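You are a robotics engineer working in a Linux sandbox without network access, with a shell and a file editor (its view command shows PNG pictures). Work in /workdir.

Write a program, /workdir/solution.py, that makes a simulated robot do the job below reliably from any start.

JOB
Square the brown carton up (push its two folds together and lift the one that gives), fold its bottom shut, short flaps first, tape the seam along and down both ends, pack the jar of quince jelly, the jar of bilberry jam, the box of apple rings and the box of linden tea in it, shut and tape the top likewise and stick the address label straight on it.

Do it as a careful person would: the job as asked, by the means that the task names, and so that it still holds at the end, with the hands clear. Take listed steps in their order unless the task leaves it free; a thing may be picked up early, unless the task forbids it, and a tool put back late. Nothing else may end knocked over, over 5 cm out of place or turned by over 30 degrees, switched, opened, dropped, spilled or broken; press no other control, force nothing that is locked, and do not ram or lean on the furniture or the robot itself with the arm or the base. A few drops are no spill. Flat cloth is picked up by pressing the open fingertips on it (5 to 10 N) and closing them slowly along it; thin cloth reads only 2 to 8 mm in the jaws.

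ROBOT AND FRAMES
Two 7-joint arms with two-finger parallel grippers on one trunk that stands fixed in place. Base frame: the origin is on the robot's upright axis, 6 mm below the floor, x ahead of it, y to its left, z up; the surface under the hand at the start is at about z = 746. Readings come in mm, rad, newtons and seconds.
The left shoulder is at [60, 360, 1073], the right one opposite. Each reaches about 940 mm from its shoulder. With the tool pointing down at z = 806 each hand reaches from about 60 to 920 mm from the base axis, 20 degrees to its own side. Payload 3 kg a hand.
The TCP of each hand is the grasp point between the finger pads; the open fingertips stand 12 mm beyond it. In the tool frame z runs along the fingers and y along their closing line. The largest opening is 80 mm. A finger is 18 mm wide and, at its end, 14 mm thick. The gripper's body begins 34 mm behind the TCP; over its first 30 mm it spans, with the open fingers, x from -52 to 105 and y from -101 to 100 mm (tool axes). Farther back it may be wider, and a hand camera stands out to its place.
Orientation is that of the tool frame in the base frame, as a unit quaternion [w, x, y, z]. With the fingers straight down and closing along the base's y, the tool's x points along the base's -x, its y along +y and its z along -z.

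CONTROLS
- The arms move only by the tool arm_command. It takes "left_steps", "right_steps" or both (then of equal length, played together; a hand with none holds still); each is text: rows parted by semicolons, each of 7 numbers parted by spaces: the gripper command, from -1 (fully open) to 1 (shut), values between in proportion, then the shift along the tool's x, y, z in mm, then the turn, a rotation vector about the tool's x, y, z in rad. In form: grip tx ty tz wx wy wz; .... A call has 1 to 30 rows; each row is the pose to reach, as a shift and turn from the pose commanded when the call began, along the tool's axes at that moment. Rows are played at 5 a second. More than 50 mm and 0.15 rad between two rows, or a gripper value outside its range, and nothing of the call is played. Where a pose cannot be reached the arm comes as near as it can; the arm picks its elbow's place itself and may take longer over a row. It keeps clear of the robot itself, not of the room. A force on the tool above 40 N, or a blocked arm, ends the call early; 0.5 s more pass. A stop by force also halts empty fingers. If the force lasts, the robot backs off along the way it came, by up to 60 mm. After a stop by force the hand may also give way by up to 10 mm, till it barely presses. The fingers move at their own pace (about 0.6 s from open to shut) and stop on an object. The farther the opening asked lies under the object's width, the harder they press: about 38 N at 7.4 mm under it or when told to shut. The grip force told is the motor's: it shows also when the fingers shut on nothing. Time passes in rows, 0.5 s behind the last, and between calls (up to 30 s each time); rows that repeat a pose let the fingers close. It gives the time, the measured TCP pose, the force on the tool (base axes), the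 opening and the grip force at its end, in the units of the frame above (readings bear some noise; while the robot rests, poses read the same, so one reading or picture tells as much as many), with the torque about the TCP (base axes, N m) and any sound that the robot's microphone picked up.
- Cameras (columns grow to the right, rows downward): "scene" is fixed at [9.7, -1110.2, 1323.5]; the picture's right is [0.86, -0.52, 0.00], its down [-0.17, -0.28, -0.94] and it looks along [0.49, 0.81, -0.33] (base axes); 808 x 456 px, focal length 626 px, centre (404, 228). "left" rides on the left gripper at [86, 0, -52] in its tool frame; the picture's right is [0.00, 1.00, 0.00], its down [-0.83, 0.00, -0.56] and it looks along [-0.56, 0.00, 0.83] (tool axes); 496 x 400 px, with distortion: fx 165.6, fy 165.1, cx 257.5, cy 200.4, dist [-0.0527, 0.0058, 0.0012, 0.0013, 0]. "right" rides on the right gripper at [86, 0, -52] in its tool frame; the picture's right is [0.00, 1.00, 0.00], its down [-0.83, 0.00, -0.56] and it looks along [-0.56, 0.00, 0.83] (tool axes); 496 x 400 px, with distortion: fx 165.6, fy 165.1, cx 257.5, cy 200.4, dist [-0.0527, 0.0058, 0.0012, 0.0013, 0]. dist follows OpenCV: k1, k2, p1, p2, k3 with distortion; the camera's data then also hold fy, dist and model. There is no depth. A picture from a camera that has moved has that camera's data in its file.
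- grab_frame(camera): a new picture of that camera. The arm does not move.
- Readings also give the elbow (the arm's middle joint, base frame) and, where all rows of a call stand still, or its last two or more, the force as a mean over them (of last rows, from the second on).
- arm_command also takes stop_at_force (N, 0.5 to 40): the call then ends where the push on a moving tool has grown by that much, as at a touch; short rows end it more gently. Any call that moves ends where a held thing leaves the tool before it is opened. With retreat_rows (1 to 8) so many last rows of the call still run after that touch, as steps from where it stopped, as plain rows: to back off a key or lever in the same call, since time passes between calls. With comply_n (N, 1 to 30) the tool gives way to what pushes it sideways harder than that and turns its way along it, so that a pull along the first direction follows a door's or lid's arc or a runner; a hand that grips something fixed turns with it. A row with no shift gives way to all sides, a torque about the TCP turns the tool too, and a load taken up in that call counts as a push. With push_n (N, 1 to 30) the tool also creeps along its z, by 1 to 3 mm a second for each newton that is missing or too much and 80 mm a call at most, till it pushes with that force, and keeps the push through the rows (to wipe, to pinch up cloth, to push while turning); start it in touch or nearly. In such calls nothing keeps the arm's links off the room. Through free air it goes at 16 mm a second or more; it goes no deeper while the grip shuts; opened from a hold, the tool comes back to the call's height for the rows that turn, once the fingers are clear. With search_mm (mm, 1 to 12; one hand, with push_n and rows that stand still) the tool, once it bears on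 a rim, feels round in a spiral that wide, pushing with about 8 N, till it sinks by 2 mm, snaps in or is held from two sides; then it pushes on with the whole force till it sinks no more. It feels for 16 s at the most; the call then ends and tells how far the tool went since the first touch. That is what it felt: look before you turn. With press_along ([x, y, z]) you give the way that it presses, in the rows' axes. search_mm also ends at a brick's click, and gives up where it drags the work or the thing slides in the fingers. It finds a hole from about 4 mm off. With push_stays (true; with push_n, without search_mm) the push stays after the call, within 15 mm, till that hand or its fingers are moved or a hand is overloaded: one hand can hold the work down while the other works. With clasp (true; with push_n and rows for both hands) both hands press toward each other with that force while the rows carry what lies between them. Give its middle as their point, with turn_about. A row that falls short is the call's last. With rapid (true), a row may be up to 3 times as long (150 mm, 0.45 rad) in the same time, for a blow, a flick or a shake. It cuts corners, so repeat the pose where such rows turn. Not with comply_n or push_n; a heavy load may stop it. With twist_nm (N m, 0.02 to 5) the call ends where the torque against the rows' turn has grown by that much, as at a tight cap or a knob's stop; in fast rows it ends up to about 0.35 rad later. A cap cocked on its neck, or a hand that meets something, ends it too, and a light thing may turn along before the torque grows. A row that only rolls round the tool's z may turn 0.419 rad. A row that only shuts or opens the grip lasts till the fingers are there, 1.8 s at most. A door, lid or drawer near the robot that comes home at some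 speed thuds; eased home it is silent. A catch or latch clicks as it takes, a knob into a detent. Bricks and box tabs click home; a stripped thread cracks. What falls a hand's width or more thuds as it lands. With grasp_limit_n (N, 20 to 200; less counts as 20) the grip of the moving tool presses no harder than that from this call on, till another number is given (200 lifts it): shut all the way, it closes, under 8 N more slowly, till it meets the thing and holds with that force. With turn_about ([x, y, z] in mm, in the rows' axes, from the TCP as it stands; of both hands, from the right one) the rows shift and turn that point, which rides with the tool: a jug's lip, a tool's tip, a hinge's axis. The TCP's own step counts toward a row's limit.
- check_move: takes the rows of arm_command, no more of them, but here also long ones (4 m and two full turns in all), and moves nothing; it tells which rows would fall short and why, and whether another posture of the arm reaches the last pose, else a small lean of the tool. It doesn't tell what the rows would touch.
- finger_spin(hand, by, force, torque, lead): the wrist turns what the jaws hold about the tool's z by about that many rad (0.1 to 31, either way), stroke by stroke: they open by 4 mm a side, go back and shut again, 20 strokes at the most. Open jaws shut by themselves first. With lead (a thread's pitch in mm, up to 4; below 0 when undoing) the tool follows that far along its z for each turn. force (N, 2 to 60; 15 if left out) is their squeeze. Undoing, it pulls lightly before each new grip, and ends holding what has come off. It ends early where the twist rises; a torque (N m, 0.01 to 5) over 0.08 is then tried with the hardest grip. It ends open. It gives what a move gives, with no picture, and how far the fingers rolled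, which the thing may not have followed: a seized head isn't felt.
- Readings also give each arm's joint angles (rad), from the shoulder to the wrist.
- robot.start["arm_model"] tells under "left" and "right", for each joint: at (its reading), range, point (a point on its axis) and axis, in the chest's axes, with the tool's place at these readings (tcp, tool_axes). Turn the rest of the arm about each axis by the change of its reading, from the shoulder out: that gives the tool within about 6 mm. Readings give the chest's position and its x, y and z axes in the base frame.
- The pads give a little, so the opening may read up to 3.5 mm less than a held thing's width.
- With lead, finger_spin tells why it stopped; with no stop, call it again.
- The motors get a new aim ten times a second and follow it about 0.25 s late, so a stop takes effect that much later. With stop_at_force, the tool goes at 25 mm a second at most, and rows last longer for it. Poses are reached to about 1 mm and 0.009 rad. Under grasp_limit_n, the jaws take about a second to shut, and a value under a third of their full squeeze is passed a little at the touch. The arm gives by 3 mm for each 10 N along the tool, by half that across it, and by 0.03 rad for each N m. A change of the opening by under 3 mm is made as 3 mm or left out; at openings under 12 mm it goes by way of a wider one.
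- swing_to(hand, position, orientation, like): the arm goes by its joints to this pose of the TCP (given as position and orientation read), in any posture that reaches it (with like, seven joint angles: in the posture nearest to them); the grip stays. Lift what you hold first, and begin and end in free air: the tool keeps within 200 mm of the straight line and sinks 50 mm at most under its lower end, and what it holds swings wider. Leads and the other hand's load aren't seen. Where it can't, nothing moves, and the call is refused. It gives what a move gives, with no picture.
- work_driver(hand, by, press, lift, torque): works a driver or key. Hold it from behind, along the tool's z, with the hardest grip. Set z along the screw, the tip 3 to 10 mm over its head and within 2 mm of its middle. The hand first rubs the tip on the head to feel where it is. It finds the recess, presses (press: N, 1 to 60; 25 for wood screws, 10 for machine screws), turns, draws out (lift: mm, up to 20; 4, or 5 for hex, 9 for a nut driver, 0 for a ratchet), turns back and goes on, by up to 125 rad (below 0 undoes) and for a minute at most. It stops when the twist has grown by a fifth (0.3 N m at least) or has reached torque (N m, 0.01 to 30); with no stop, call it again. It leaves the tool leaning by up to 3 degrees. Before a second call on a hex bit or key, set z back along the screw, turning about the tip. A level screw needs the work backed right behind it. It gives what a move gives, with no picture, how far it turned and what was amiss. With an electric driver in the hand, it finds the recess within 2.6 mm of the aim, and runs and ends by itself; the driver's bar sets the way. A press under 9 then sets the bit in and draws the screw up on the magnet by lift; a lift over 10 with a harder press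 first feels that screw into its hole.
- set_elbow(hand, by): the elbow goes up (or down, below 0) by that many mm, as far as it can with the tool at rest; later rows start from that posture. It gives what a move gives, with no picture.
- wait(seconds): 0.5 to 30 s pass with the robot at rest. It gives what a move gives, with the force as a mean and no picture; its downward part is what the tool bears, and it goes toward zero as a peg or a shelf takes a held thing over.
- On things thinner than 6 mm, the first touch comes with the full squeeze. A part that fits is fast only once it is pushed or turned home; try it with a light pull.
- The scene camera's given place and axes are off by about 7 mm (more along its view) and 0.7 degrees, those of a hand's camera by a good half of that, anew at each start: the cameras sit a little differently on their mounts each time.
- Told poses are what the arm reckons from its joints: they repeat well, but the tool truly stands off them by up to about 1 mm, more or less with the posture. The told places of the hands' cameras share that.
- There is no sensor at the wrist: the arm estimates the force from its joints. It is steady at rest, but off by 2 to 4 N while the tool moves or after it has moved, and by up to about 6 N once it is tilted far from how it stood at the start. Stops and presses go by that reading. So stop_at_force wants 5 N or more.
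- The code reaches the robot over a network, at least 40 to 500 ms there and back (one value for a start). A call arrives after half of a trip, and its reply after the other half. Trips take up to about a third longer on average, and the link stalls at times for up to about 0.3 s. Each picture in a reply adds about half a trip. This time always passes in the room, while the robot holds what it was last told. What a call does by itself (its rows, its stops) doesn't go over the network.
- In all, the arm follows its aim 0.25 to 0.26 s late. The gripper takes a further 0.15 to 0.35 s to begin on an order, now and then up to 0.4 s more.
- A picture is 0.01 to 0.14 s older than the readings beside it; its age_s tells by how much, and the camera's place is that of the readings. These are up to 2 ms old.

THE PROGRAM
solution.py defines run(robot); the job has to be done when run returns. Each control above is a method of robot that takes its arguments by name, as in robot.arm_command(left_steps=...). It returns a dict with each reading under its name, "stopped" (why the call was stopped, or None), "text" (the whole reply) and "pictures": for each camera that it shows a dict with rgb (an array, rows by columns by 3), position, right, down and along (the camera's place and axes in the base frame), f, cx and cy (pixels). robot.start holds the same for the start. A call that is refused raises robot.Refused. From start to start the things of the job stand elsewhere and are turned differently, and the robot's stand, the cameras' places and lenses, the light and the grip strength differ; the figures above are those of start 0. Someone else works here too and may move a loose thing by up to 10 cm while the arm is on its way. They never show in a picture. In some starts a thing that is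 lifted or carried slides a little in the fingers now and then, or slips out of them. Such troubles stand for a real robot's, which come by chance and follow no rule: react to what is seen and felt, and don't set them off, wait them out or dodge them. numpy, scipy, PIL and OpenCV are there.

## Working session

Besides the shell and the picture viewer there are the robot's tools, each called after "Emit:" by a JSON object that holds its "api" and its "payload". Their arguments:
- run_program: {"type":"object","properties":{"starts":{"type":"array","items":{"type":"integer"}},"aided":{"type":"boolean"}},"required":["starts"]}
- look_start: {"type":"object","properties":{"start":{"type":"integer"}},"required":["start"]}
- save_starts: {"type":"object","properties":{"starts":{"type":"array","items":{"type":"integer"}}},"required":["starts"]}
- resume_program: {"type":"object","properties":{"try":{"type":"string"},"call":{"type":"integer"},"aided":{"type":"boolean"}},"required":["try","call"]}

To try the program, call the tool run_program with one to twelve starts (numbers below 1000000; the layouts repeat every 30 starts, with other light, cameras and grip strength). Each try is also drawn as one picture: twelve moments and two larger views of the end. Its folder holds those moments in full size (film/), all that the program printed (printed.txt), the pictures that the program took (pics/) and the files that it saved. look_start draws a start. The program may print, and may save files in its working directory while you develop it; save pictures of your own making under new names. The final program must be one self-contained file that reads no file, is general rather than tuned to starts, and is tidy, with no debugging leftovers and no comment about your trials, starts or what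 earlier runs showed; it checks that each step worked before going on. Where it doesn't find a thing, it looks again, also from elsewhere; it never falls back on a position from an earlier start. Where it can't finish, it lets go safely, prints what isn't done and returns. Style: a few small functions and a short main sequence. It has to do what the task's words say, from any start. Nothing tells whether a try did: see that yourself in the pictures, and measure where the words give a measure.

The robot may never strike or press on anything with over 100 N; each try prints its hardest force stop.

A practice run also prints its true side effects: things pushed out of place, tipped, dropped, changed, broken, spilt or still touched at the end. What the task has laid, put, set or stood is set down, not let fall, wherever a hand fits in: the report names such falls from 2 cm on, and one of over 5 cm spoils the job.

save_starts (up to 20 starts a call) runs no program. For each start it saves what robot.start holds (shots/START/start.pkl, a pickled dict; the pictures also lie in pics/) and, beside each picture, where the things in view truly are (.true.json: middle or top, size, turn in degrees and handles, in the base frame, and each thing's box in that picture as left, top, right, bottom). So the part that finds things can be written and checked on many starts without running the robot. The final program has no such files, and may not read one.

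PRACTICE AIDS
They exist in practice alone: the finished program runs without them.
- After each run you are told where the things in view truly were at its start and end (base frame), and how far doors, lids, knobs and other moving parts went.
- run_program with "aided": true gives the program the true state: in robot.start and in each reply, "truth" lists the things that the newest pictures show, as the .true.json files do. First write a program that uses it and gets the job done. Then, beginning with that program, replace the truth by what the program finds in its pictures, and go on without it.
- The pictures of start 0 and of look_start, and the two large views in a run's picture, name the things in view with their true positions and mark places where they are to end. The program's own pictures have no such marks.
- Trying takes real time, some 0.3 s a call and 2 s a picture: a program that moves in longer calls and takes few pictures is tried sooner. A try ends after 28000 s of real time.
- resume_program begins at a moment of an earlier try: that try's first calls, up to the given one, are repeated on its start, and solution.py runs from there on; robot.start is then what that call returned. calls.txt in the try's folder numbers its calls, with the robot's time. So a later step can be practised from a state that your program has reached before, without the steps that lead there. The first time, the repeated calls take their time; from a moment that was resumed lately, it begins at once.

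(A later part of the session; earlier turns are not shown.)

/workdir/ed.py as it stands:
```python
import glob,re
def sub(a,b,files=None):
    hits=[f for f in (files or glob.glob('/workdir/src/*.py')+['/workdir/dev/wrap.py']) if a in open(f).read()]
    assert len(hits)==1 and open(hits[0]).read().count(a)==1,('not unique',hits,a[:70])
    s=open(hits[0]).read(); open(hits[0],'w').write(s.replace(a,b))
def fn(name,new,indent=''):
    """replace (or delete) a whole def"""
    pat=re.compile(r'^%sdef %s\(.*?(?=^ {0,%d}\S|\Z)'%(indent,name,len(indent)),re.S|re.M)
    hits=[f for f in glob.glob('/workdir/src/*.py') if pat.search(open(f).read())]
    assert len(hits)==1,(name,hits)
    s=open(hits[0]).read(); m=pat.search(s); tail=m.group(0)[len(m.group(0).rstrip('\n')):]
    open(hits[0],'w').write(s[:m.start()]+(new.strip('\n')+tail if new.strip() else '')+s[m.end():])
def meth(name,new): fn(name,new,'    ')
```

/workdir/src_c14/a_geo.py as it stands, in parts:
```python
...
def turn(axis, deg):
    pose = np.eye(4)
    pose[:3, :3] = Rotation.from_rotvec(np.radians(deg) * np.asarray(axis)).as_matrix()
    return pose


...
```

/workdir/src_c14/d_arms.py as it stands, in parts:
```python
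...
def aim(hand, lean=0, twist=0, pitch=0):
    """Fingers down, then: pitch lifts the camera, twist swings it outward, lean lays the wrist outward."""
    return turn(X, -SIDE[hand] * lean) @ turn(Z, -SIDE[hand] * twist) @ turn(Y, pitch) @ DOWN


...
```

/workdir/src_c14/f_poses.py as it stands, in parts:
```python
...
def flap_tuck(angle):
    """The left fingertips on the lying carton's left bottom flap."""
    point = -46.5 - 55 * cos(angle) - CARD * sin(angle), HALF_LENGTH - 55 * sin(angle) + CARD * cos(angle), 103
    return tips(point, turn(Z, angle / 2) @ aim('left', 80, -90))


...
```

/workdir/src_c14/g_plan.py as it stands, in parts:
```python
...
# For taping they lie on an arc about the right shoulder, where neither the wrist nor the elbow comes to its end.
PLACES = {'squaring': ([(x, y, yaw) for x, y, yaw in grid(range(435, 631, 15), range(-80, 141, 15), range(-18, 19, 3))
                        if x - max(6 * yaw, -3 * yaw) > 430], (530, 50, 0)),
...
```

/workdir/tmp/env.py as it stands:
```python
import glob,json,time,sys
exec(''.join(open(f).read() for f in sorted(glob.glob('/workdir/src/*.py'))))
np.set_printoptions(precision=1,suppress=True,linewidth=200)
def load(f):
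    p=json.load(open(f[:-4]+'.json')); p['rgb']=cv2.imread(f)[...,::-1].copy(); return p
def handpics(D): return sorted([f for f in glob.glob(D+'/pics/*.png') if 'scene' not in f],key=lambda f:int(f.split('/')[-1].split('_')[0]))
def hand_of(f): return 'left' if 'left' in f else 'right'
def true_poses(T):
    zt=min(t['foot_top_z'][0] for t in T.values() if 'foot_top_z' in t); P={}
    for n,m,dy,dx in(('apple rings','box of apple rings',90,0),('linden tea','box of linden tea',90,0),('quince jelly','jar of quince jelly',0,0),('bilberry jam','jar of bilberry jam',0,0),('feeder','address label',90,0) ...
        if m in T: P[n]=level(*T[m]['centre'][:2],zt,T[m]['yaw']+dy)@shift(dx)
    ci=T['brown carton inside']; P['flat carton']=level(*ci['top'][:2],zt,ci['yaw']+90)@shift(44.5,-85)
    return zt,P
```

```bash
cd /workdir && grep -n "^def \|^class " src/h_carton.py && sed -n '1,/^def stand_up/p' src/h_carton.py && cat dev/x41.py && cat src/z_main.py && cat tmp/t86.py
```

```text
4:def slide_flat(bench):
27:def square_up(bench):
59:def roll_over(bench, start, end, spot):
73:def look_over(bench):
80:def stand_up(bench):
85:def turn_over(bench):
91:def crease(bench, hand, height):
108:def pinch_flap(arms, hand):
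114:def fold_shut(bench, height, upright):
140:def slide_shut(bench, height, goal):
167:def fold_bottom(bench):
172:def fold_top(bench):
# ------------------------------------------------------------------ erecting and shutting the carton


def slide_flat(bench):
    """Slide the flat carton to its spot under the fingertips of both hands."""
    arms, goal = bench.arms, bench.spots['squaring'] @ inv(FLAT_TO_TUBE)
    for _ in range(5):
        start = bench.locate('carton')
        if apart(start, goal, 200) < 16:
            return
        path = [pose @ inv(start) for pose in slide_path(bench, start, goal) if abs(yaw_of(inv(start) @ pose)) < 110]
        frame = level(*start[:3, 3], -yaw_of(path[-1]) / 2)
        press = both(lambda hand: tips((0, SIDE[hand] * 120, 11), aim(hand, 0, 90)), frame=frame)
        arms.opening = dict.fromkeys(SIDE, 0)
        bench.travel(moved(shift(z=150), press))
        if bench.in_place('carton', bench.look()):
            arms.move(moved(shift(z=12), press))
            arms.move(press, speed=10)
            press = arms.bear(SIDE, 3)
            arms.move(*(moved(change, press) for change in path), speed=90, spin=30)
            bench.at['carton'] = path[-1] @ start
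        arms.move(moved(shift(z=30), arms.aimed))
        arms.opening = dict.fromkeys(SIDE, 80)
    raise Failed('the flat carton does not slide to its place')


def square_up(bench):
    """Push the folds together, lift the right one till the walls are square, and tuck a flap in to keep them so."""
    arms = bench.arms
    slide_flat(bench)
    arms.opening = dict.fromkeys(SIDE, 50)
    tube = bench.approach('carton', lambda: both(fold_side, frame=above(bench.at['carton'], 130) @ FLAT_TO_TUBE))
    tube = tube @ FLAT_TO_TUBE
    arms.move(both(fold_side, frame=above(tube, 12)))
    arms.move(both(fold_side, frame=above(tube, -2)), speed=6)
    arms.bear(SIDE, 2.5)
    felt = {hand: above(tube, (arms.pose(hand) - tube @ fold_side(hand))[2, 3]) for hand in SIDE}

    def push(angle, depth):
        return {hand: felt[hand] @ fold_push(hand, angle, depth) for hand in SIDE}
    arms.move(push(1.2, -10), push(1.2, -3), push(1.2, 5), push(8, 6), speed=12)
    if apart(arms.pose('right'), arms.aimed['right'], 0) < 2:
        raise Failed('the fingers have missed the folds')
    arms.move(*(push(angle, np.interp(angle, (15, 45, 92), (6, 3, 4))) for angle in range(12, 93, 4)), speed=45)
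    arms.bear(['right'], 4.5, slack=3)
    arms.lead('left', tube @ shift(y=15, z=3) @ fold_push('left', 92), speed=30)
    arms.opening['left'] = 0
    arms.lead('left', tube @ shift(y=30, z=130) @ fold_push('left', 92), tube @ tips((-50, 190, 220), aim('left', 70)),
              tube @ shift(y=25, z=30) @ flap_tuck(-10))
    arms.call('set_elbow', hand='left', by=300)
    tuck = [tube @ flap_tuck(angle) for angle in range(-10, 81, 15)]
    arms.lead('left', *tuck, speed=50)
    arms.lead('left', *tuck[::-1], tube @ shift(y=40) @ flap_tuck(-10), speed=50)
    arms.lead('right', tube @ shift(y=-40, z=40) @ fold_push('right', 92), speed=30)
    arms.opening = dict.fromkeys(SIDE, 80)
    bench.expect(TUBE[1], tube)


def roll_over(bench, start, end, spot):
    """Clasp the carton by its end walls, roll it from one (height, roll) to another, and set it down on a spot."""
    arms = bench.arms
    arms.opening = dict.fromkeys(SIDE, 80)
    bench.locate('carton')
    carton = look_over(bench)
    bench.travel(both(clasp, *start, 25, frame=above(carton, 50)), 300)
    arms.move(both(clasp, *start, 11, frame=carton), both(clasp, *start, frame=carton), speed=25)
    arms.move(*(both(clasp, 180, start[1] + t * (end[1] - start[1]), frame=between(carton, spot, t))
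                for t in np.linspace(0, 1, 13)), both(clasp, end[0] + 12, end[1], frame=spot), speed=100)
    arms.move(*(both(clasp, *end, off, frame=above(spot, rise)) for off, rise in ((0, 0), (14, 0), (25, 40))), speed=25)
    arms.move(both(clasp, 200, end[1], 40, frame=spot), both(clasp, 330, end[1], 80, frame=spot))


def look_over(bench):
    """Bring the hands over the carton from both sides, and give its pose."""
    height = size_of(bench, 'carton')[2] + 150
    return bench.approach('carton', lambda: both(lambda hand: shift(0, SIDE[hand] * 200, height) @ aim(hand, 0, 45),
                                                 frame=shift(*bench.at['carton'][:3, 3])))


def stand_up(bench):

_lead = Arms.lead
def lead(self, hand, *poses, **k):
    if hand == 'left' and k == dict(speed=50) and len(poses) in (7, 8):
        for p in poses:
            _lead(self, hand, p, **k); log('   elbow', f1(self.reply['left_elbow']), f1(self.reply['left_joint angles'], 2))
    else: _lead(self, hand, *poses, **k)
Arms.lead = lead
# ------------------------------------------------------------------ the job

STEPS = [survey, make_room, square_up, stand_up, fold_bottom, tape_bottom, turn_over, pack, fold_top, tape_top,
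         stick_label, press_label]


def clear_hands(bench):
    """Let go of everything; what a hand carries is first lowered till it stands."""
    arms = bench.arms
    for hand in SIDE:
        with suppress(Failed):
            if arms.gap(hand) > 15 and arms.reply[hand + '_finger_force'] > 8:
                arms.feel(hand, above(arms.aimed[hand], bench.top + 20 - arms.aimed[hand][2, 3]))
        with suppress(Failed):
            arms.let_go([hand])
    with suppress(Failed):
        bench.home()


def attempt(bench, act):
    """Do a step, and try again with the hands cleared if it fails. Tells whether it is done."""
    for _ in range(3):
        try:
            act(bench)
            return True
        except Failed as failure:
            print(f'{act.__name__}: {failure}')
        clear_hands(bench)
    return False


def run(robot):
    bench = Bench(robot)
    for index, act in enumerate(STEPS):
        if not attempt(bench, act):
            print('Not done:', ', '.join(rest.__name__.replace('_', ' ') for rest in STEPS[index:]))
            return
    print('The carton is packed, taped and labelled.')
from t5 import *
D={}
for f in sorted(glob.glob('/workdir/runs/0[6-9]*/state_square_up.json')+glob.glob('/workdir/runs/10*/state_square_up.json')):
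    run=f.split('/')[-2]
    if '===== stand_up' in open('/workdir/runs/%s/log.txt'%run).read(): D[int(run.split('start')[1])%30]=run
D[99]='067_start26'
for k,run in sorted(D.items()):
    b=bench_of(run,'square_up'); F=b.table.faces; f=F[F[:,1].argmax()]
    L=open('/workdir/runs/%s/log.txt'%run).read(); L=L[L.index('===== square_up'):].split('===== stand_up')[0]
    E=[eval(e) for e in re.findall(r' E(\([^)]*\))',L)]
    s=b.spots['squaring']; w=max(f[:3]@apply(s@p,WRIST)+f[3] for p in (shift(y=40)@flap_tuck(-10),tips((-50,190,220),aim('left',70))))
    print(k,run[:3],s[:2,3],round(yaw_of(s)),'tab%d edge@270 %d'%(-np.degrees(np.arcsin(f[0])),-(f[3]+270*f[0])/f[1]),'wrist %d'%w,'elbow',max([(int(f[:3]@e+f[3]),e) for e in E],default=''))
```

```bash
cd /workdir && cat tmp/t78.py; cat tmp/t5.py; cd tmp && python3 t86.py 2>&1 | cut -c1-120; cd ..; cat b.sh; ls runs | tail -20
```

```text
from t5 import *
from multiprocessing import Pool
R={}
for f in sorted(glob.glob('/workdir/runs/0[789]*/state_square_up.json')+glob.glob('/workdir/runs/1*/state_square_up.json')):
    r=f.split('/')[-2]; R[int(r.split('start')[1])%30]=r
sp=spaces()
def test(k):
    b=bench_of(R[k],'square_up'); o=''; old=b.spots; plan(b)
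    fine={'squaring':hand_cloud(both(clasp,105,-45,11).values(),80,8),'folding':hand_cloud([*both(clasp,104,-180,11).values(),*both(clasp,86,0,14).values()],80,8)}
    for w in fine:
        rooms=[round(b.room(apply(b.spots[w],sp[w]),[n]).min()) for n in FIXED]
        if min(rooms)<22 or apart(old[w],b.spots[w])>25: o+='\n %d %s %s -> %s %s clasp %s'%(k,w,S(old[w],0)[:-8],S(b.spots[w],0)[:-8],rooms,[round(b.room(apply(b.spots[w],fine[w]),[n]).min()) for n in FIXED])
    return o
print(*Pool(4).map(test,sorted(R)),sep='')
from env import *
import json,re
class Fake:
    start={h+k:v for h in SIDE for k,v in(('_position',[0,0,0]),('_orientation',[1,0,0,0]))}
exec(re.search(r'def thaw.*?(?=^def run)',open('/workdir/dev/wrap.py').read(),re.S|re.M).group(0))
def bench_of(run,step):
    b=Bench(Fake()); vars(b).update(thaw(json.load(open(sorted(glob.glob('/workdir/runs/%s/state_%s.json'%(run,step)) or glob.glob('/workdir/runs/%s*/state_%s.json'%(run,step)))[0]))['bench'])); return b
def views_of(b,fs,gap=80): return [View(hand_of(f),load(f),gap,b.mounts[hand_of(f)]) for f in fs]
def S(P,q): return '%s %.1f q%.2f |'%(P[:2,3],yaw_of(P),q)
if __name__=='__main__':
  b=bench_of('047','tape_bottom')
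  fs=handpics('/workdir/runs/047_start1'); print([f.split('/')[-1] for f in fs[-22:]][:8])
  b.shapes['carton']=BOTTOM_UP[0]; vs=views_of(b,fs[-18:-16]); print(S(*b.search('carton',vs,level(510,70,740,92))))
  fs=handpics('/workdir/runs/046_start1'); print([f.split('/')[-1] for f in fs[-12:]])
  for pair in (fs[-10:-8],fs[-8:-6],fs[-10:-6],fs[-3:-2]):
    vs=views_of(b,pair); print(*[S(*fit(f,vs,level(510,70,b.top,92))) for f in BOTTOM_UP])
def pics_at(run,lo,hi,hand=''):
    """pictures of calls lo..hi"""
    D='/workdir/runs/'+run; n=[int(l.split()[0]) for l in open(D+'/calls.txt') if 'grab_frame' in l]
    fs=sorted([f for f in glob.glob(D+'/pics/*.png') if '/000_' not in f],key=lambda f:int(f.split('/')[-1].split('_')[0]))
    return [f for c,f in zip(n[::-1],fs[::-1]) if lo<=c<=hi and hand in f and 'scene' not in f][::-1]
0 102 [540.  -5.] 9 tab0 edge@270 540 wrist -161 elbow 
1 106 [465.  -5.] 3 tab-5 edge@270 545 wrist -146 elbow 
2 106 [465.  -5.] 0 tab-2 edge@270 561 wrist -163 elbow 
3 106 [525.  40.] 6 tab-5 edge@270 670 wrist -225 elbow 
4 106 [435.  55.] 0 tab2 edge@270 553 wrist -107 elbow 
5 106 [525.  55.] 0 tab1 edge@270 659 wrist -213 elbow 
6 106 [525.  55.] 0 tab-4 edge@270 628 wrist -162 elbow 
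7 106 [495.  85.] 0 tab-1 edge@270 673 wrist -187 elbow 
8 106 [510.  55.] 3 tab-5 edge@270 577 wrist -113 elbow 
9 094 [495.  55.] 3 tab-3 edge@270 582 wrist -124 elbow 
10 094 [525.  25.] 3 tab-4 edge@270 505 wrist -71 elbow 
11 094 [480.  55.] -3 tab-4 edge@270 630 wrist -164 elbow 
12 075 [495.  25.] 3 tab-7 edge@270 561 wrist -124 elbow 
13 108 [525.  40.] 3 tab-6 edge@270 506 wrist -52 elbow 
14 108 [525.  55.] 0 tab-5 edge@270 626 wrist -156 elbow 
15 108 [570.  40.] 0 tab5 edge@270 526 wrist -112 elbow 
16 101 [630. -20.] 12 tab6 edge@270 473 wrist -140 elbow (14, (265, 487, 1293))
17 091 [480.  55.] -6 tab3 edge@270 680 wrist -237 elbow 
18 106 [450. -35.] -3 tab4 edge@270 534 wrist -183 elbow 
19 082 [450.  -5.] -6 tab1 edge@270 576 wrist -188 elbow 
20 106 [450.  55.] 3 tab4 edge@270 624 wrist -184 elbow 
21 086 [480.  55.] 0 tab-4 edge@270 601 wrist -138 elbow 
22 082 [495.  40.] 3 tab-4 edge@270 598 wrist -153 elbow 
23 102 [435.  40.] 0 tab0 edge@270 606 wrist -168 elbow 
24 106 [435.  10.] 0 tab-1 edge@270 615 wrist -206 elbow 
25 086 [525.  40.] 6 tab-2 edge@270 587 wrist -152 elbow 
26 102 [450. -50.] -3 tab2 edge@270 530 wrist -187 elbow 
27 094 [555.  25.] 0 tab-3 edge@270 571 wrist -134 elbow 
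28 106 [435.  10.] 0 tab-4 edge@270 596 wrist -181 elbow 
29 094 [540.  40.] 0 tab-4 edge@270 648 wrist -193 elbow 
99 067 [455.  -5.] 24 tab2 edge@270 530 wrist -193 elbow (50, (36, 572, 1320))
#!/bin/bash
# [WATCH=a,b] ./b.sh [LAST|-] [RUNPREFIXES(comma) STEP [AS]]
cd /workdir
{ cat src/*.py; echo "WATCH = [w for w in '$WATCH'.split(',') if w]"; L=${1:--}; [ "$L" = - ] && echo "LAST = None" || echo "LAST = '$L'"
cat dev/wrap.py
python3 - "$2" "$3" "$4" <<'PY'
import sys, glob, json
S = []
for p in filter(None, sys.argv[1].split(',')):
    for f in sorted(glob.glob('runs/%s*/state_%s.json' % (p, sys.argv[2]))):
        s = json.load(open(f)); s['step'] = sys.argv[3] or s['step']; S.append(s); print('resume', f.split('/')[1], s['calls'], file=sys.stderr)
print("STATES = json.loads('''%s''')" % json.dumps(S))
PY
} > solution.py
python3 -m py_compile solution.py
python3 dev/lint.py
106_start138
106_start140
106_start144
106_start148
107_start129
107_start130
107_start131
107_start132
107_start133
107_start134
107_start135
107_start136
107_start137
107_start139
107_start141
107_start142
108_start133
108_start134
108_start135
108_start136
```

```bash
cd /workdir && cd tmp && python3 t78.py 2>&1 | grep squaring | cut -c1-160; cd .. && python3 - <<'E'
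from ed import *
sub("range(-18, 19, 3)", "range(-18, 10, 3)")
sub("turn(Z, angle / 2) @ aim('left', 80, -90)", "turn(Z, min(angle / 2, 33)) @ aim('left', 80, -90)")
E
echo ---; cd tmp && cat env.py | head -20; python3 t78.py 2>&1 | grep squaring | cut -c1-160
```

```text
 18 squaring [450. -35.] -3.0 -> [450. -35.] -3.0 [20, 26, 144] clasp [30, 51, 260]
 23 squaring [435.  40.] 0.0 -> [435.  40.] 0.0 [11, 11, 75] clasp [10, 42, 203]
 24 squaring [435.  10.] 0.0 -> [435.  10.] 0.0 [9, 11, 112] clasp [6, 36, 242]
 25 squaring [525.  40.] 6.0 -> [525.  10.] -3.0 [32, 26, 79] clasp [35, 52, 209]
 26 squaring [450. -50.] -3.0 -> [450. -50.] -3.0 [15, 13, 111] clasp [15, 42, 230]
---
import glob,json,time,sys
exec(''.join(open(f).read() for f in sorted(glob.glob('/workdir/src/*.py'))))
np.set_printoptions(precision=1,suppress=True,linewidth=200)
def load(f):
    p=json.load(open(f[:-4]+'.json')); p['rgb']=cv2.imread(f)[...,::-1].copy(); return p
def handpics(D): return sorted([f for f in glob.glob(D+'/pics/*.png') if 'scene' not in f],key=lambda f:int(f.split('/')[-1].split('_')[0]))
def hand_of(f): return 'left' if 'left' in f else 'right'
def true_poses(T):
    zt=min(t['foot_top_z'][0] for t in T.values() if 'foot_top_z' in t); P={}
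    for n,m,dy,dx in(('apple rings','box of apple rings',90,0),('linden tea','box of linden tea',90,0),('quince jelly','jar of quince jelly',0,0),('bilberry jam','jar of bilberry jam',0,0),('feeder','address label',90,0),('tape gun','blue tape gun',0,0),('leaflet','leaflet',90,-96)):
        if m in T: P[n]=level(*T[m]['centre'][:2],zt,T[m]['yaw']+dy)@shift(dx)
    ci=T['brown carton inside']; P['flat carton']=level(*ci['top'][:2],zt,ci['yaw']+90)@shift(44.5,-85)
    return zt,P
 16 squaring [630. -20.] 15.0 -> [615.  -5.] 9.0 [23, 55, 99] clasp [65, 69, 237]
 18 squaring [450. -35.] -3.0 -> [450. -35.] -3.0 [20, 26, 144] clasp [30, 51, 260]
 23 squaring [435.  40.] 0.0 -> [435.  40.] 0.0 [11, 11, 75] clasp [10, 42, 203]
 24 squaring [435.  10.] 0.0 -> [435.  10.] 0.0 [9, 11, 112] clasp [6, 36, 242]
 25 squaring [525.  40.] 6.0 -> [525.  10.] -3.0 [32, 26, 79] clasp [35, 52, 209]
 26 squaring [450. -50.] -3.0 -> [450. -50.] -3.0 [15, 13, 111] clasp [15, 42, 230]
```

```bash
cd /workdir && ./b.sh stand_up; cat dev/x41.py >> solution.py; python3 -m py_compile solution.py; tail -12 solution.py
```

```text
        log('CRASH', traceback.format_exc()[-900:]); builtins.print('CRASH', name)
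    for c in ('scene', 'left', 'right'): spy.grab_frame(camera=c)
    log('END', carton_truth(spy.fresh))
STATES = json.loads('''[]''')

_lead = Arms.lead
def lead(self, hand, *poses, **k):
    if hand == 'left' and k == dict(speed=50) and len(poses) in (7, 8):
        for p in poses:
            _lead(self, hand, p, **k); log('   elbow', f1(self.reply['left_elbow']), f1(self.reply['left_joint angles'], 2))
    else: _lead(self, hand, *poses, **k)
Arms.lead = lead
```

Emit:
{"api": "run_program", "payload": {"starts": [136,106,133,120], "aided": true}}

```text
start 136: the program ran to its end; ended at 312 s after 165 calls; force stops 0; side effects: none; picture: runs/109_start136/film.png
truly, at the start (base frame, mm): brown carton middle [610.0, 17.0, 750.0], turned -69.0 degrees; jar of quince jelly middle [649.0, 253.0, 779.0], turned 54.0 degrees; brown carton inside top [568.0, 1.0, 836.0], turned -69.0 degrees; jar of bilberry jam middle [835.0, -336.0, 779.0], turned -18.0 degrees; box of apple rings middle [695.0, -337.0, 768.0], turned -63.0 degrees; box of linden tea middle [543.0, 240.0, 766.0], turned 170.0 degrees; address label middle [785.0, 201.0, 823.0], turned -107.0 degrees; brown carton back bottom flap middle [582.0, -175.0, 759.0], turned to 0.0 degrees (shut 90.0, open 0.0); label feeder middle [810.0, 193.0, 785.0], turned -107.0 degrees; brown carton right bottom flap middle [598.0, -207.0, 753.0], turned to -0.0 degrees (shut 90.0, open 0.0); brown carton left top flap middle [681.0, 81.0, 756.0], turned to 0.0 degrees (shut 90.0, open 0.0); brown carton back wall middle [670.0, -142.0, 759.0], turned to 178.0 degrees (shut 90.0, open 0.0); brown carton left wall middle [597.0, 50.0, 756.0], turned to 2.0 degrees (shut 90.0,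 open 0.0); brown carton right wall middle [682.0, -175.0, 753.0], turned to 2.0 degrees (shut 90.0, open 0.0); brown carton front top flap middle [698.0, 50.0, 750.0], turned to 0.0 degrees (shut 90.0, open 0.0); brown carton front bottom flap middle [522.0, -16.0, 750.0], turned to 0.0 degrees (shut 90.0, open 0.0)
truly, at the end (base frame, mm): brown carton middle [516.0, 58.0, 884.0], turned -89.0 degrees; jar of quince jelly middle [759.0, 380.0, 779.0], turned 54.0 degrees; brown carton inside top [603.0, 59.0, 929.0], turned -89.0 degrees; jar of bilberry jam middle [600.0, -662.0, 779.0], turned -137.0 degrees; box of apple rings middle [580.0, -420.0, 768.0], turned -63.0 degrees; box of linden tea middle [700.0, 481.0, 766.0], turned 169.0 degrees; address label middle [785.0, 201.0, 823.0], turned -107.0 degrees; brown carton left bottom flap middle [599.0, 144.0, 963.0], turned to 41.7 degrees (shut 90.0, open 0.0); brown carton front bottom flap middle [515.0, 58.0, 978.0], turned to -2.1 degrees (shut 90.0, open 0.0); brown carton right bottom flap middle [604.0, -71.0, 974.0], turned to -0.0 degrees (shut 90.0, open 0.0); brown carton left wall middle [601.0, 173.0, 884.0], turned to 84.4 degrees (shut 90.0, open 0.0); brown carton back bottom flap middle [689.0, 45.0, 978.0], turned to 0.0 degrees (shut 90.0, open 0.0); brown carton right wall middle [605.0, -71.0, 884.0], turned to 84.4 degrees (shut 90.0, open 0.0); brown carton left top flap middle [601.0, 173.0, 794.0], turned to 0.0 degrees (shut 90.0, open 0.0); brown carton back wall middle [689.0, 45.0, 884.0], turned to 95.6 degrees (shut 90.0, open 0.0)
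truly, parts that move: brown carton back bottom flap turns from 90 (shut) to 0 (open) degrees: 0 at the start, 0 to 0 on the way, 0 at the end; brown carton right bottom flap turns from 90 (shut) to 0 (open) degrees: -0 at the start, -0 to -0 on the way, -0 at the end; brown carton left top flap turns from 90 (shut) to 0 (open) degrees: 0 at the start, 0 to 0 on the way, 0 at the end; brown carton back wall turns from 90 (shut) to 0 (open) degrees: 178 at the start, 85.9 to 178 on the way, 95.6 at the end; brown carton left wall turns from 90 (shut) to 0 (open) degrees: 2 at the start, 2 to 94.1 on the way, 84.4 at the end; brown carton right wall turns from 90 (shut) to 0 (open) degrees: 2 at the start, 2 to 94.1 on the way, 84.4 at the end; brown carton front top flap turns from 90 (shut) to 0 (open) degrees: 0 at the start, 0 to 0 on the way, 0 at the end; brown carton front bottom flap turns from 90 (shut) to 0 (open) degrees: 0 at the start, -2.1 to 0.1 on the way, -2.1 at the end

start 106: the program ran to its end; ended at 382 s after 165 calls; force stops 0; side effects: none; picture: runs/109_start106/film.png
truly, at the start (base frame, mm): brown carton middle [610.0, 17.0, 748.0], turned -69.0 degrees; jar of quince jelly middle [649.0, 253.0, 777.0], turned 54.0 degrees; brown carton inside top [568.0, 1.0, 834.0], turned -69.0 degrees; jar of bilberry jam middle [835.0, -336.0, 777.0], turned -18.0 degrees; box of apple rings middle [695.0, -337.0, 766.0], turned -63.0 degrees; box of linden tea middle [543.0, 240.0, 764.0], turned 170.0 degrees; address label middle [785.0, 201.0, 821.0], turned -107.0 degrees; brown carton back bottom flap middle [582.0, -175.0, 757.0], turned to 0.0 degrees (shut 90.0, open 0.0); brown carton right bottom flap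 middle [598.0, -207.0, 751.0], turned to -0.0 degrees (shut 90.0, open 0.0); brown carton back wall middle [670.0, -142.0, 757.0], turned to 178.0 degrees (shut 90.0, open 0.0); label feeder middle [810.0, 193.0, 783.0], turned -107.0 degrees; brown carton left top flap middle [681.0, 81.0, 755.0], turned to 0.0 degrees (shut 90.0, open 0.0); brown carton left wall middle [597.0, 50.0, 755.0], turned to 2.0 degrees (shut 90.0, open 0.0); brown carton back top flap middle [758.0, -109.0, 757.0], turned to 0.0 degrees (shut 90.0, open 0.0); brown carton front top flap middle [698.0, 50.0, 748.0], turned to 0.0 degrees (shut 90.0, open 0.0); brown carton left bottom flap middle [513.0, 18.0, 755.0], turned to 0.0 degrees (shut 90.0, open 0.0)
truly, at the end (base frame, mm): brown carton middle [512.0, 60.0, 882.0], turned -89.0 degrees; jar of quince jelly middle [782.0, 359.0, 777.0], turned 54.0 degrees; brown carton inside top [599.0, 61.0, 927.0], turned -89.0 degrees; jar of bilberry jam middle [599.0, -659.0, 777.0], turned -111.0 degrees; box of apple rings middle [599.0, -440.0, 766.0], turned -33.0 degrees; box of linden tea middle [720.0, 460.0, 764.0], turned 170.0 degrees; address label middle [785.0, 201.0, 821.0], turned -107.0 degrees; brown carton left bottom flap middle [595.0, 146.0, 962.0], turned to 39.9 degrees (shut 90.0, open 0.0); brown carton front bottom flap middle [510.0, 60.0, 976.0], turned to -2.2 degrees (shut 90.0, open 0.0); brown carton right bottom flap middle [599.0, -70.0, 972.0], turned to -0.0 degrees (shut 90.0, open 0.0); brown carton left wall middle [598.0, 174.0, 882.0], turned to 84.0 degrees (shut 90.0, open 0.0); brown carton back bottom flap middle [685.0, 44.0, 976.0], turned to 0.1 degrees (shut 90.0, open 0.0); brown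 carton right wall middle [600.0, -70.0, 882.0], turned to 84.0 degrees (shut 90.0, open 0.0); brown carton left top flap middle [598.0, 174.0, 792.0], turned to 0.0 degrees (shut 90.0, open 0.0); brown carton back wall middle [685.0, 44.0, 882.0], turned to 96.0 degrees (shut 90.0, open 0.0)
truly, parts that move: brown carton back bottom flap turns from 90 (shut) to 0 (open) degrees: 0 at the start, 0 to 0.1 on the way, 0.1 at the end; brown carton right bottom flap turns from 90 (shut) to 0 (open) degrees: -0 at the start, -0 to -0 on the way, -0 at the end; brown carton back wall turns from 90 (shut) to 0 (open) degrees: 178 at the start, 85.6 to 178 on the way, 96 at the end; brown carton left top flap turns from 90 (shut) to 0 (open) degrees: 0 at the start, 0 to 0 on the way, 0 at the end; brown carton left wall turns from 90 (shut) to 0 (open) degrees: 2 at the start, 2 to 94.4 on the way, 84 at the end; brown carton back top flap turns from 90 (shut) to 0 (open) degrees: 0 at the start, 0 to 0.1 on the way, 0.1 at the end; brown carton front top flap turns from 90 (shut) to 0 (open) degrees: 0 at the start, 0 to 0 on the way, 0 at the end; brown carton left bottom flap turns from 90 (shut) to 0 (open) degrees: 0 at the start, 0 to 76.1 on the way, 39.9 at the end

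start 133: the program ran to its end; ended at 290 s after 153 calls; force stops 0; side effects: none; picture: runs/109_start133/film.png
truly, at the start (base frame, mm): brown carton middle [606.0, -83.0, 735.0], turned -110.0 degrees; jar of quince jelly middle [479.0, 197.0, 764.0], turned -160.0 degrees; brown carton inside top [564.0, -68.0, 822.0], turned -110.0 degrees; jar of bilberry jam middle [368.0, -206.0, 764.0], turned 82.0 degrees; box of apple rings middle [437.0, -399.0, 753.0], turned 92.0 degrees; box of linden tea middle [599.0, 168.0, 751.0], turned 153.0 degrees; address label middle [742.0, 166.0, 808.0], turned -72.0 degrees; brown carton back top flap middle [635.0, -275.0, 745.0], turned to 0.0 degrees (shut 90.0, open 0.0); brown carton back wall middle [547.0, -243.0, 745.0], turned to 178.0 degrees (shut 90.0, open 0.0); leaflet middle [840.0, -210.0, 866.0], turned -112.0 degrees; label feeder middle [767.0, 174.0, 771.0], turned -72.0 degrees; brown carton back bottom flap middle [459.0, -210.0, 745.0], turned to 0.0 degrees (shut 90.0, open 0.0); brown carton front top flap middle [694.0, -116.0, 735.0], turned to 0.0 degrees (shut 90.0, open 0.0); brown carton left top flap middle [703.0, -81.0, 742.0], turned to 0.0 degrees (shut 90.0, open 0.0); brown carton left bottom flap middle [534.0, -19.0, 742.0], turned to 0.0 degrees (shut 90.0, open 0.0); brown carton left wall middle [618.0, -50.0, 742.0], turned to 2.0 degrees (shut 90.0, open 0.0)
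truly, at the end (base frame, mm): brown carton middle [424.0, -2.0, 870.0], turned -89.0 degrees; jar of quince jelly middle [681.0, 301.0, 764.0], turned -160.0 degrees; brown carton inside top [511.0, -1.0, 914.0], turned -89.0 degrees; jar of bilberry jam middle [702.0, -479.0, 764.0], turned 112.0 degrees; box of apple rings middle [437.0, -399.0, 753.0], turned 92.0 degrees; box of linden tea middle [779.0, 360.0, 751.0], turned 153.0 degrees; address label middle [742.0, 166.0, 808.0], turned -72.0 degrees; brown carton right bottom flap middle [512.0, -131.0, 960.0], turned to 0.0 degrees (shut 90.0, open 0.0); brown carton left bottom flap middle [507.0, 85.0, 949.0], turned to 41.0 degrees (shut 90.0, open 0.0); brown carton right wall middle [513.0, -131.0, 870.0], turned to 84.4 degrees (shut 90.0, open 0.0); brown carton left wall middle [509.0, 113.0, 870.0], turned to 84.4 degrees (shut 90.0, open 0.0); brown carton front bottom flap middle [423.0, -2.0, 963.0], turned to -2.0 degrees (shut 90.0, open 0.0); brown carton back bottom flap middle [597.0, -16.0, 963.0], turned to 0.1 degrees (shut 90.0, open 0.0); brown carton right top flap middle [512.0, -131.0, 780.0], turned to -0.0 degrees (shut 90.0, open 0.0); brown carton back wall middle [598.0, -16.0, 870.0], turned to 95.6 degrees (shut 90.0, open 0.0); brown carton left top flap middle [509.0, 113.0, 780.0], turned to 0.0 degrees (shut 90.0, open 0.0)
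truly, parts that move: brown carton back top flap turns from 90 (shut) to 0 (open) degrees: 0 at the start, 0 to 0.1 on the way, 0.1 at the end; brown carton back wall turns from 90 (shut) to 0 (open) degrees: 178 at the start, 85.7 to 178 on the way, 95.6 at the end; brown carton back bottom flap turns from 90 (shut) to 0 (open) degrees: 0 at the start, 0 to 0.1 on the way, 0.1 at the end; brown carton front top flap turns from 90 (shut) to 0 (open) degrees: 0 at the start, 0 to 0 on the way, 0 at the end; brown carton left top flap turns from 90 (shut) to 0 (open) degrees: 0 at the start, 0 to 0 on the way, 0 at the end; brown carton left bottom flap turns from 90 (shut) to 0 (open) degrees: 0 at the start, 0 to 80.3 on the way, 41 at the end; brown carton left wall turns from 90 (shut) to 0 (open) degrees: 2 at the start, 2 to 94.3 on the way, 84.4 at the end; brown carton front bottom flap turns from 90 (shut) to 0 (open) degrees: 0 at the start, -2 to 0.1 on the way, -2 at the end

start 120: the program ran to its end; ended at 426 s after 199 calls; force stops 1, the hardest at 40 N; side effects: none; picture: runs/109_start120/film.png
truly, at the start (base frame, mm): jar of quince jelly middle [469.0, 329.0, 781.0], turned -66.0 degrees; brown carton inside top [677.0, 18.0, 838.0], turned -94.0 degrees; jar of bilberry jam middle [697.0, -301.0, 781.0], turned 77.0 degrees; box of apple rings middle [486.0, -173.0, 770.0], turned 155.0 degrees; box of linden tea middle [460.0, -49.0, 768.0], turned 3.0 degrees; address label middle [699.0, 223.0, 825.0], turned -88.0 degrees; label feeder middle [725.0, 223.0, 787.0], turned -88.0 degrees; brown carton left bottom flap middle [634.0, 56.0, 758.0], turned to 0.0 degrees (shut 90.0, open 0.0); brown carton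 back bottom flap middle [617.0, -149.0, 761.0], turned to 0.0 degrees (shut 90.0, open 0.0); brown carton right bottom flap middle [619.0, -184.0, 754.0], turned to -0.0 degrees (shut 90.0, open 0.0); brown carton front bottom flap middle [628.0, 21.0, 751.0], turned to 0.0 degrees (shut 90.0, open 0.0); brown carton left wall middle [724.0, 50.0, 758.0], turned to 2.0 degrees (shut 90.0, open 0.0); brown carton back wall middle [711.0, -155.0, 761.0], turned to 178.0 degrees (shut 90.0, open 0.0); brown carton right wall middle [708.0, -190.0, 754.0], turned to 2.0 degrees (shut 90.0, open 0.0); brown carton left top flap middle [814.0, 44.0, 758.0], turned to 0.0 degrees (shut 90.0, open 0.0); brown carton right top flap middle [798.0, -196.0, 754.0], turned to -0.0 degrees (shut 90.0, open 0.0)
truly, at the end (base frame, mm): brown carton middle [454.0, -80.0, 886.0], turned -90.0 degrees; jar of quince jelly middle [579.0, 380.0, 781.0], turned -66.0 degrees; brown carton inside top [541.0, -80.0, 931.0], turned -90.0 degrees; jar of bilberry jam middle [763.0, -379.0, 781.0], turned 77.0 degrees; box of apple rings middle [459.0, -502.0, 770.0], turned 155.0 degrees; box of linden tea middle [739.0, 382.0, 768.0], turned 2.0 degrees; address label middle [699.0, 223.0, 825.0], turned -88.0 degrees; brown carton right bottom flap middle [541.0, -210.0, 976.0], turned to -0.0 degrees (shut 90.0, open 0.0); brown carton front bottom flap middle [453.0, -80.0, 980.0], turned to -2.1 degrees (shut 90.0, open 0.0); brown carton right wall middle [541.0, -210.0, 886.0], turned to 84.4 degrees (shut 90.0, open 0.0); brown carton back bottom flap middle [627.0, -96.0, 980.0], turned to 0.1 degrees (shut 90.0, open 0.0); brown carton left bottom flap middle [538.0, 5.0,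 965.0], turned to 41.8 degrees (shut 90.0, open 0.0); brown carton back wall middle [627.0, -96.0, 886.0], turned to 95.6 degrees (shut 90.0, open 0.0); brown carton left wall middle [540.0, 34.0, 886.0], turned to 84.4 degrees (shut 90.0, open 0.0); brown carton right top flap middle [541.0, -210.0, 796.0], turned to -0.0 degrees (shut 90.0, open 0.0)
truly, parts that move: brown carton left bottom flap turns from 90 (shut) to 0 (open) degrees: 0 at the start, 0 to 80 on the way, 41.8 at the end; brown carton back bottom flap turns from 90 (shut) to 0 (open) degrees: 0 at the start, 0 to 0.1 on the way, 0.1 at the end; brown carton right bottom flap turns from 90 (shut) to 0 (open) degrees: -0 at the start, -0 to -0 on the way, -0 at the end; brown carton front bottom flap turns from 90 (shut) to 0 (open) degrees: 0 at the start, -2.1 to 0 on the way, -2.1 at the end; brown carton left wall turns from 90 (shut) to 0 (open) degrees: 2 at the start, 2 to 94.9 on the way, 84.4 at the end; brown carton back wall turns from 90 (shut) to 0 (open) degrees: 178 at the start, 85.1 to 178 on the way, 95.6 at the end; brown carton right wall turns from 90 (shut) to 0 (open) degrees: 2 at the start, 2 to 94.9 on the way, 84.4 at the end; brown carton left top flap turns from 90 (shut) to 0 (open) degrees: 0 at the start, 0 to 0 on the way, 0 at the end
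```

```bash
cd /workdir && for r in runs/109_*; do echo $r; sed -n '/===== square_up/,$p' $r/log.txt | grep -E "elbow \(|elbow \[|   elbow|=====|Fail|block|stop" | cut -c1-130 | head -24; cat $r/printed.txt | tail -3; done
```

```text
runs/109_start106
===== square_up call 92 t 224.6
   elbow (290,384,1304) (-0.26,0.55,0.46,2.34,1.67,1.12,0.27)
   elbow (286,377,1309) (-0.25,0.53,0.50,2.39,1.88,1.07,0.18)
   elbow (284,371,1311) (-0.24,0.53,0.54,2.41,2.09,1.04,0.09)
   elbow (284,363,1310) (-0.21,0.53,0.56,2.42,2.30,1.02,0.01)
   elbow (287,355,1308) (-0.18,0.54,0.59,2.41,2.51,1.02,-0.08)
   elbow (290,347,1305) (-0.15,0.56,0.60,2.40,2.71,1.03,-0.17)
   elbow (294,346,1300) (-0.14,0.58,0.59,2.35,2.70,1.00,-0.17)
   elbow (294,346,1300) (-0.14,0.58,0.59,2.35,2.70,1.00,-0.17)
   elbow (290,347,1305) (-0.14,0.56,0.60,2.39,2.70,1.02,-0.17)
   elbow (287,354,1308) (-0.17,0.54,0.58,2.41,2.51,1.01,-0.08)
   elbow (285,361,1310) (-0.20,0.53,0.56,2.42,2.30,1.02,0.00)
   elbow (284,369,1311) (-0.23,0.53,0.54,2.41,2.09,1.04,0.09)
   elbow (286,377,1308) (-0.25,0.53,0.50,2.38,1.87,1.07,0.18)
   elbow (290,384,1304) (-0.26,0.55,0.46,2.34,1.67,1.12,0.27)
   elbow (281,397,1310) (-0.31,0.52,0.41,2.38,1.60,1.18,0.27)
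===== stand_up call 144 t 337.0
===== fold_bottom call 162 t 378.3
runs/109_start120
===== square_up call 126 t 273.9
   elbow (254,385,1335) (-0.31,0.40,0.43,2.60,1.67,1.21,0.15)
   elbow (249,378,1339) (-0.29,0.38,0.47,2.66,1.88,1.19,0.08)
   elbow (246,370,1341) (-0.27,0.37,0.52,2.69,2.10,1.18,0.01)
   elbow (246,362,1341) (-0.25,0.38,0.56,2.71,2.32,1.18,-0.05)
   elbow (249,354,1340) (-0.22,0.39,0.60,2.71,2.53,1.19,-0.12)
   elbow (252,348,1337) (-0.19,0.41,0.63,2.69,2.73,1.19,-0.17)
   elbow (256,348,1334) (-0.18,0.42,0.63,2.65,2.73,1.17,-0.17)
   elbow (257,348,1334) (-0.18,0.42,0.63,2.65,2.73,1.17,-0.17)
   elbow (253,347,1336) (-0.19,0.41,0.63,2.69,2.73,1.20,-0.18)
   elbow (249,353,1339) (-0.21,0.39,0.60,2.70,2.53,1.18,-0.12)
   elbow (247,360,1341) (-0.24,0.38,0.56,2.70,2.33,1.18,-0.06)
   elbow (247,368,1341) (-0.26,0.38,0.51,2.68,2.10,1.18,0.01)
   elbow (249,376,1339) (-0.28,0.38,0.47,2.65,1.89,1.19,0.08)
   elbow (252,384,1336) (-0.30,0.39,0.43,2.61,1.68,1.21,0.16)
   elbow (245,397,1340) (-0.36,0.37,0.37,2.64,1.58,1.26,0.16)
===== stand_up call 178 t 383.2
===== fold_bottom call 196 t 422.8
runs/109_start133
===== square_up call 81 t 166.7
   elbow (268,406,1320) (-0.33,0.46,0.30,2.53,1.41,1.29,0.19)
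   elbow (262,400,1326) (-0.33,0.44,0.34,2.60,1.59,1.25,0.13)
   elbow (259,393,1330) (-0.32,0.42,0.38,2.65,1.79,1.23,0.06)
   elbow (257,390,1331) (-0.33,0.42,0.45,2.69,2.00,1.21,-0.01)
   elbow (258,382,1332) (-0.31,0.42,0.49,2.71,2.21,1.21,-0.07)
   elbow (259,375,1331) (-0.28,0.43,0.53,2.71,2.41,1.21,-0.13)
   elbow (264,374,1327) (-0.27,0.45,0.53,2.67,2.42,1.19,-0.11)
   elbow (264,374,1327) (-0.27,0.45,0.53,2.67,2.42,1.19,-0.11)
   elbow (261,375,1330) (-0.28,0.43,0.53,2.71,2.41,1.21,-0.12)
   elbow (259,381,1331) (-0.30,0.42,0.49,2.70,2.21,1.20,-0.06)
   elbow (258,388,1331) (-0.32,0.42,0.44,2.68,1.99,1.20,0.00)
   elbow (259,395,1330) (-0.34,0.42,0.40,2.65,1.79,1.22,0.07)
   elbow (262,402,1326) (-0.35,0.44,0.36,2.60,1.59,1.24,0.13)
   elbow (267,408,1321) (-0.35,0.46,0.32,2.53,1.40,1.28,0.20)
   elbow (262,423,1322) (-0.40,0.46,0.26,2.53,1.31,1.32,0.20)
===== stand_up call 132 t 256.0
===== fold_bottom call 150 t 289.5
runs/109_start136
===== square_up call 92 t 186.2
   elbow (282,385,1311) (-0.25,0.51,0.38,2.39,1.63,1.19,0.26)
   elbow (276,378,1318) (-0.24,0.48,0.42,2.44,1.84,1.14,0.18)
   elbow (273,371,1320) (-0.23,0.47,0.46,2.48,2.05,1.11,0.11)
   elbow (273,363,1321) (-0.20,0.48,0.50,2.49,2.26,1.09,0.02)
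   elbow (274,356,1319) (-0.17,0.48,0.52,2.49,2.46,1.07,-0.04)
   elbow (277,348,1317) (-0.14,0.50,0.55,2.48,2.67,1.07,-0.12)
   elbow (281,348,1313) (-0.14,0.52,0.54,2.43,2.66,1.04,-0.11)
   elbow (281,348,1313) (-0.14,0.52,0.54,2.43,2.66,1.04,-0.11)
   elbow (277,348,1317) (-0.14,0.50,0.55,2.47,2.66,1.07,-0.12)
   elbow (275,354,1319) (-0.17,0.48,0.52,2.48,2.46,1.07,-0.04)
   elbow (273,362,1321) (-0.19,0.48,0.50,2.48,2.26,1.08,0.03)
   elbow (273,369,1320) (-0.22,0.47,0.46,2.47,2.05,1.10,0.11)
   elbow (276,377,1317) (-0.24,0.48,0.42,2.44,1.84,1.13,0.18)
   elbow (281,384,1313) (-0.25,0.50,0.38,2.39,1.64,1.18,0.26)
   elbow (274,398,1317) (-0.30,0.48,0.34,2.42,1.56,1.23,0.26)
===== stand_up call 144 t 278.0
===== fold_bottom call 162 t 311.4
```

```bash
cd /workdir && grep -n -iE "stop|Block|Slip" runs/109_start120/log.txt | cut -c1-220 | head -20; grep -n "=====" runs/109_start120/log.txt; grep -iE "force|stop" runs/109_start120/calls.txt | cut -c1-200 | head
```

```text
36:[68] 157s carry>set_down>feel:504 R(460,-500,784) e(0,0,0) F(-0,0,-1) g50 ## stopped in row 2 (right hand): the force on the tool passed its limit at 40 N (the readings are from after the stop); the commanded pose is 
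48:[85] 195s set_down>travel:1042 L(591,149,1079) e(0,0,0) F(-1,0,-1) g0 ## heard: thud | stopped in row 11 (left hand): the held thing left the tool; the commanded pose is now the measured one
1:===== survey call 0 t 0.0
3:===== make_room call 20 t 23.8
64:===== square_up call 126 t 273.9
116:===== stand_up call 178 t 383.2
126:===== fold_bottom call 196 t 422.8
```

```bash
cd /workdir && cat src/d_arms.py
```

```text
# ------------------------------------------------------------------ the arms

DOWN, DRAWN_BACK = turn(Y, 180), shift(z=-70)
HOME_JOINTS = [0.1, 0, 0, 2.3, 0, 1.0, 0.1]
SHOULDERS, WRIST = {'left': (60, 360, 1073), 'right': (60, -360, 1073)}, (0, 0, -207)


class Failed(Exception):
    """A step did not work."""


class Blocked(Failed):
    """A hand has met something."""


class Unreachable(Failed):
    """An arm has not got to a pose."""


class Slipped(Failed):
    """What was held has left the fingers."""


def aim(hand, lean=0, twist=0, pitch=0):
    """Fingers down, then: pitch lifts the camera, twist swings it outward, lean lays the wrist outward."""
    return turn(X, -SIDE[hand] * lean) @ turn(Z, -SIDE[hand] * twist) @ turn(Y, pitch) @ DOWN


def tips(point, orientation, x=0, y=0):
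    """The tool pose that puts a spot of the fingertips' plane on a point."""
    return shift(*point) @ orientation @ shift(-x, -y, -12)


def both(pose_of, *args, frame=np.eye(4)):
    return {hand: frame @ pose_of(hand, *args) for hand in SIDE}


def moved(change, poses):
    return {hand: change @ pose for hand, pose in poses.items()}


def twist_of(hand, pose):
    """A pose's twist, within the turn that the wrist can make."""
    _, _, z, w = Rotation.from_matrix((pose @ DOWN)[:3, :3]).as_quat()
    return wrap(-SIDE[hand] * 2 * np.degrees(np.arctan2(z, w)) - 45) + 45


def reach_to(hand, points):
    """The level distance of points from the hand's shoulder."""
    return norm((points - SHOULDERS[hand])[..., :2], axis=-1)


def strain(hand, pose):
    """Zero where a hand is at ease; it grows toward the ends of the reach and of the wrist."""
    x, y, _ = (apply(pose, WRIST) - SHOULDERS[hand]) * (1, SIDE[hand], 1)
    reach, wrist = np.hypot(x, y), twist_of(hand, pose) + np.degrees(np.arctan2(y, x)) - 45
    outward = pose[:2, 2] @ (x, SIDE[hand] * y) / reach
    return max(0, abs(wrist) - 135) + max(0, abs(reach - 530) - 200) + 200 * max(0, outward - .3)


def stretch(hand, pose):
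    """How far the wrist is from the shoulder."""
    x, y, z = apply(pose, WRIST) - SHOULDERS[hand]
    return np.hypot(np.hypot(x, y) - 88, z)


def eased(hand, pose):
    """A hand that points down is tilted about the TCP where its elbow would have to fold or stretch fully."""
    for _ in range(3 if pose[2, 2] < -.8 else 0):
        x, y, _ = apply(pose, WRIST) - SHOULDERS[hand]
        outward = np.clip(stretch(hand, pose), 228, 700) - stretch(hand, pose)
        pose = pose @ turn(np.array([-y, x, 0]) / np.hypot(x, y) @ pose[:3, :3], outward / 3.6)
    return pose


def paced(start, end, speed=240, spin=42):
    """Rows from some hands' poses to others, at speed (mm/s) and spin (deg/s) at the most."""
    steps = [step(start[hand], end[hand]) for hand in start]
    count = int(5 * max(max(norm(way) / speed, np.degrees(norm(angle)) / spin) for way, angle in steps)) + 1
    return [{hand: between(start[hand], end[hand], (i + 1) / count) for hand in start} for i in range(count)]


class Arms:
    """Moves both hands through poses in the base frame."""

    def __init__(self, robot):
        self.robot, self.reply, self.heard = robot, robot.start, ''
        self.aimed = both(self.pose)
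        self.opening = dict.fromkeys(SIDE, 80)

    def pose(self, hand):
        pose = shift(*self.reply[hand + '_position'])
        pose[:3, :3] = Rotation.from_quat(np.roll(self.reply[hand + '_orientation'], -1)).as_matrix()
        return pose

    def gap(self, hand):
        return self.reply[hand + '_finger_gap']

    def call(self, control, **arguments):
        try:
            self.reply = getattr(self.robot, control)(**arguments)
        except self.robot.Refused as refusal:
            raise Failed(str(refusal))
        text, stopped = self.reply['text'], self.reply['stopped']
        self.heard += ' '.join(line for line in text.splitlines() if 'heard' in line)
        if stopped or 'out of reach' in text and control != 'set_elbow':
            self.aimed = both(self.pose)
            if not stopped:
                raise Unreachable('a pose was out of reach')
            raise (Slipped if 'left the tool' in stopped else Blocked if 'force' in stopped else Failed)(stopped)

    def row(self, hand, pose):
        numbers = [1 - self.opening[hand] / 40, *np.concatenate(step(self.aimed[hand], pose))]
        return ' '.join(f'{number:.5f}' for number in numbers)

    def move(self, *waypoints, speed=220, spin=40, **options):
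        """Go through waypoints, each a dict of poses by hand."""
        rows = [{hand: self.aimed[hand] for waypoint in waypoints for hand in waypoint}]
        for waypoint in waypoints:
            for row in paced(rows[-1], {**rows[-1], **waypoint}, speed, spin):
                rows += paced(rows[-1], {hand: eased(hand, row[hand]) for hand in row})
        rows.append(rows[-1])
        for first in range(1, len(rows), 30):
            batch = rows[first:first + 30]
            steps = {hand + '_steps': '; '.join(self.row(hand, row[hand]) for row in batch) for hand in batch[0]}
            self.call('arm_command', **steps, **options)
            self.aimed.update(batch[-1])

    def lead(self, hand, *poses, **options):
        self.move(*({hand: pose} for pose in poses), **options)

    def feel(self, hand, pose, early=0):
        """Go gently to a pose. A touch ends the move, and may come that much early."""
        try:
            self.lead(hand, pose, stop_at_force=12)
        except Blocked:
            if apart(self.pose(hand), pose, 0) > early:
                raise

    def grip(self, hands, gap, limit=200):
        self.opening.update(dict.fromkeys(hands, gap))
        self.move(*[{hand: self.aimed[hand] for hand in hands}] * 3, grasp_limit_n=limit)

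    def let_go(self, hands):
        """Open the fingers a little and draw the hands back along them."""
        for hand in hands:
            self.grip([hand], min(80, self.gap(hand) + 22))
            with suppress(Unreachable):
                self.lead(hand, self.aimed[hand] @ DRAWN_BACK, speed=100)
            self.opening[hand] = 80

    def swing(self, hand, pose):
        orientation = np.roll(Rotation.from_matrix(pose[:3, :3]).as_quat(), 1)
        self.call('swing_to', hand=hand, position=pose[:3, 3].tolist(), orientation=orientation.tolist(),
                  like=HOME_JOINTS)
        self.aimed[hand] = pose

    def travel(self, goals, height):
        """Rise to a height, cross over with the wrists turning the way that they can, and come down to the goals."""
        def high(poses):
            return {hand: above(poses[hand], max(0, height - poses[hand][2, 3])) for hand in goals}
        start, end, middle = high(self.aimed), high(goals), {}
        for hand in goals:
            middle[hand] = between(start[hand], end[hand], .5)
            twists = twist_of(hand, start[hand]), twist_of(hand, end[hand])
            if np.ptp(twists) > 140:
                middle[hand] = shift(*middle[hand][:3, 3]) @ aim(hand, twist=np.mean(twists))
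        self.move(start, middle, end, goals)

    def creep(self, hands, direction, depth, slack):
        """Creep along a direction till each hand is held back by depth: a light, springy press. Tells if it is."""
        gone = 0
        while gone < depth + slack:
            missing = {hand: depth - apply(self.aimed[hand] - self.pose(hand), Z * 12) @ direction for hand in hands}
            if max(map(abs, missing.values())) < .8:
                return True
            self.move({hand: shift(*direction * missing[hand]) @ self.aimed[hand] for hand in hands}, speed=15)
            gone += max(map(abs, missing.values()))
        return False

    def bear(self, hands, depth, slack=12):
        """Bear down lightly on what is under the fingertips. Gives the poses that do so."""
        if not self.creep(hands, -Z, depth, slack):
            raise Failed('there was nothing to press on')
        return {hand: self.aimed[hand] for hand in hands}
```

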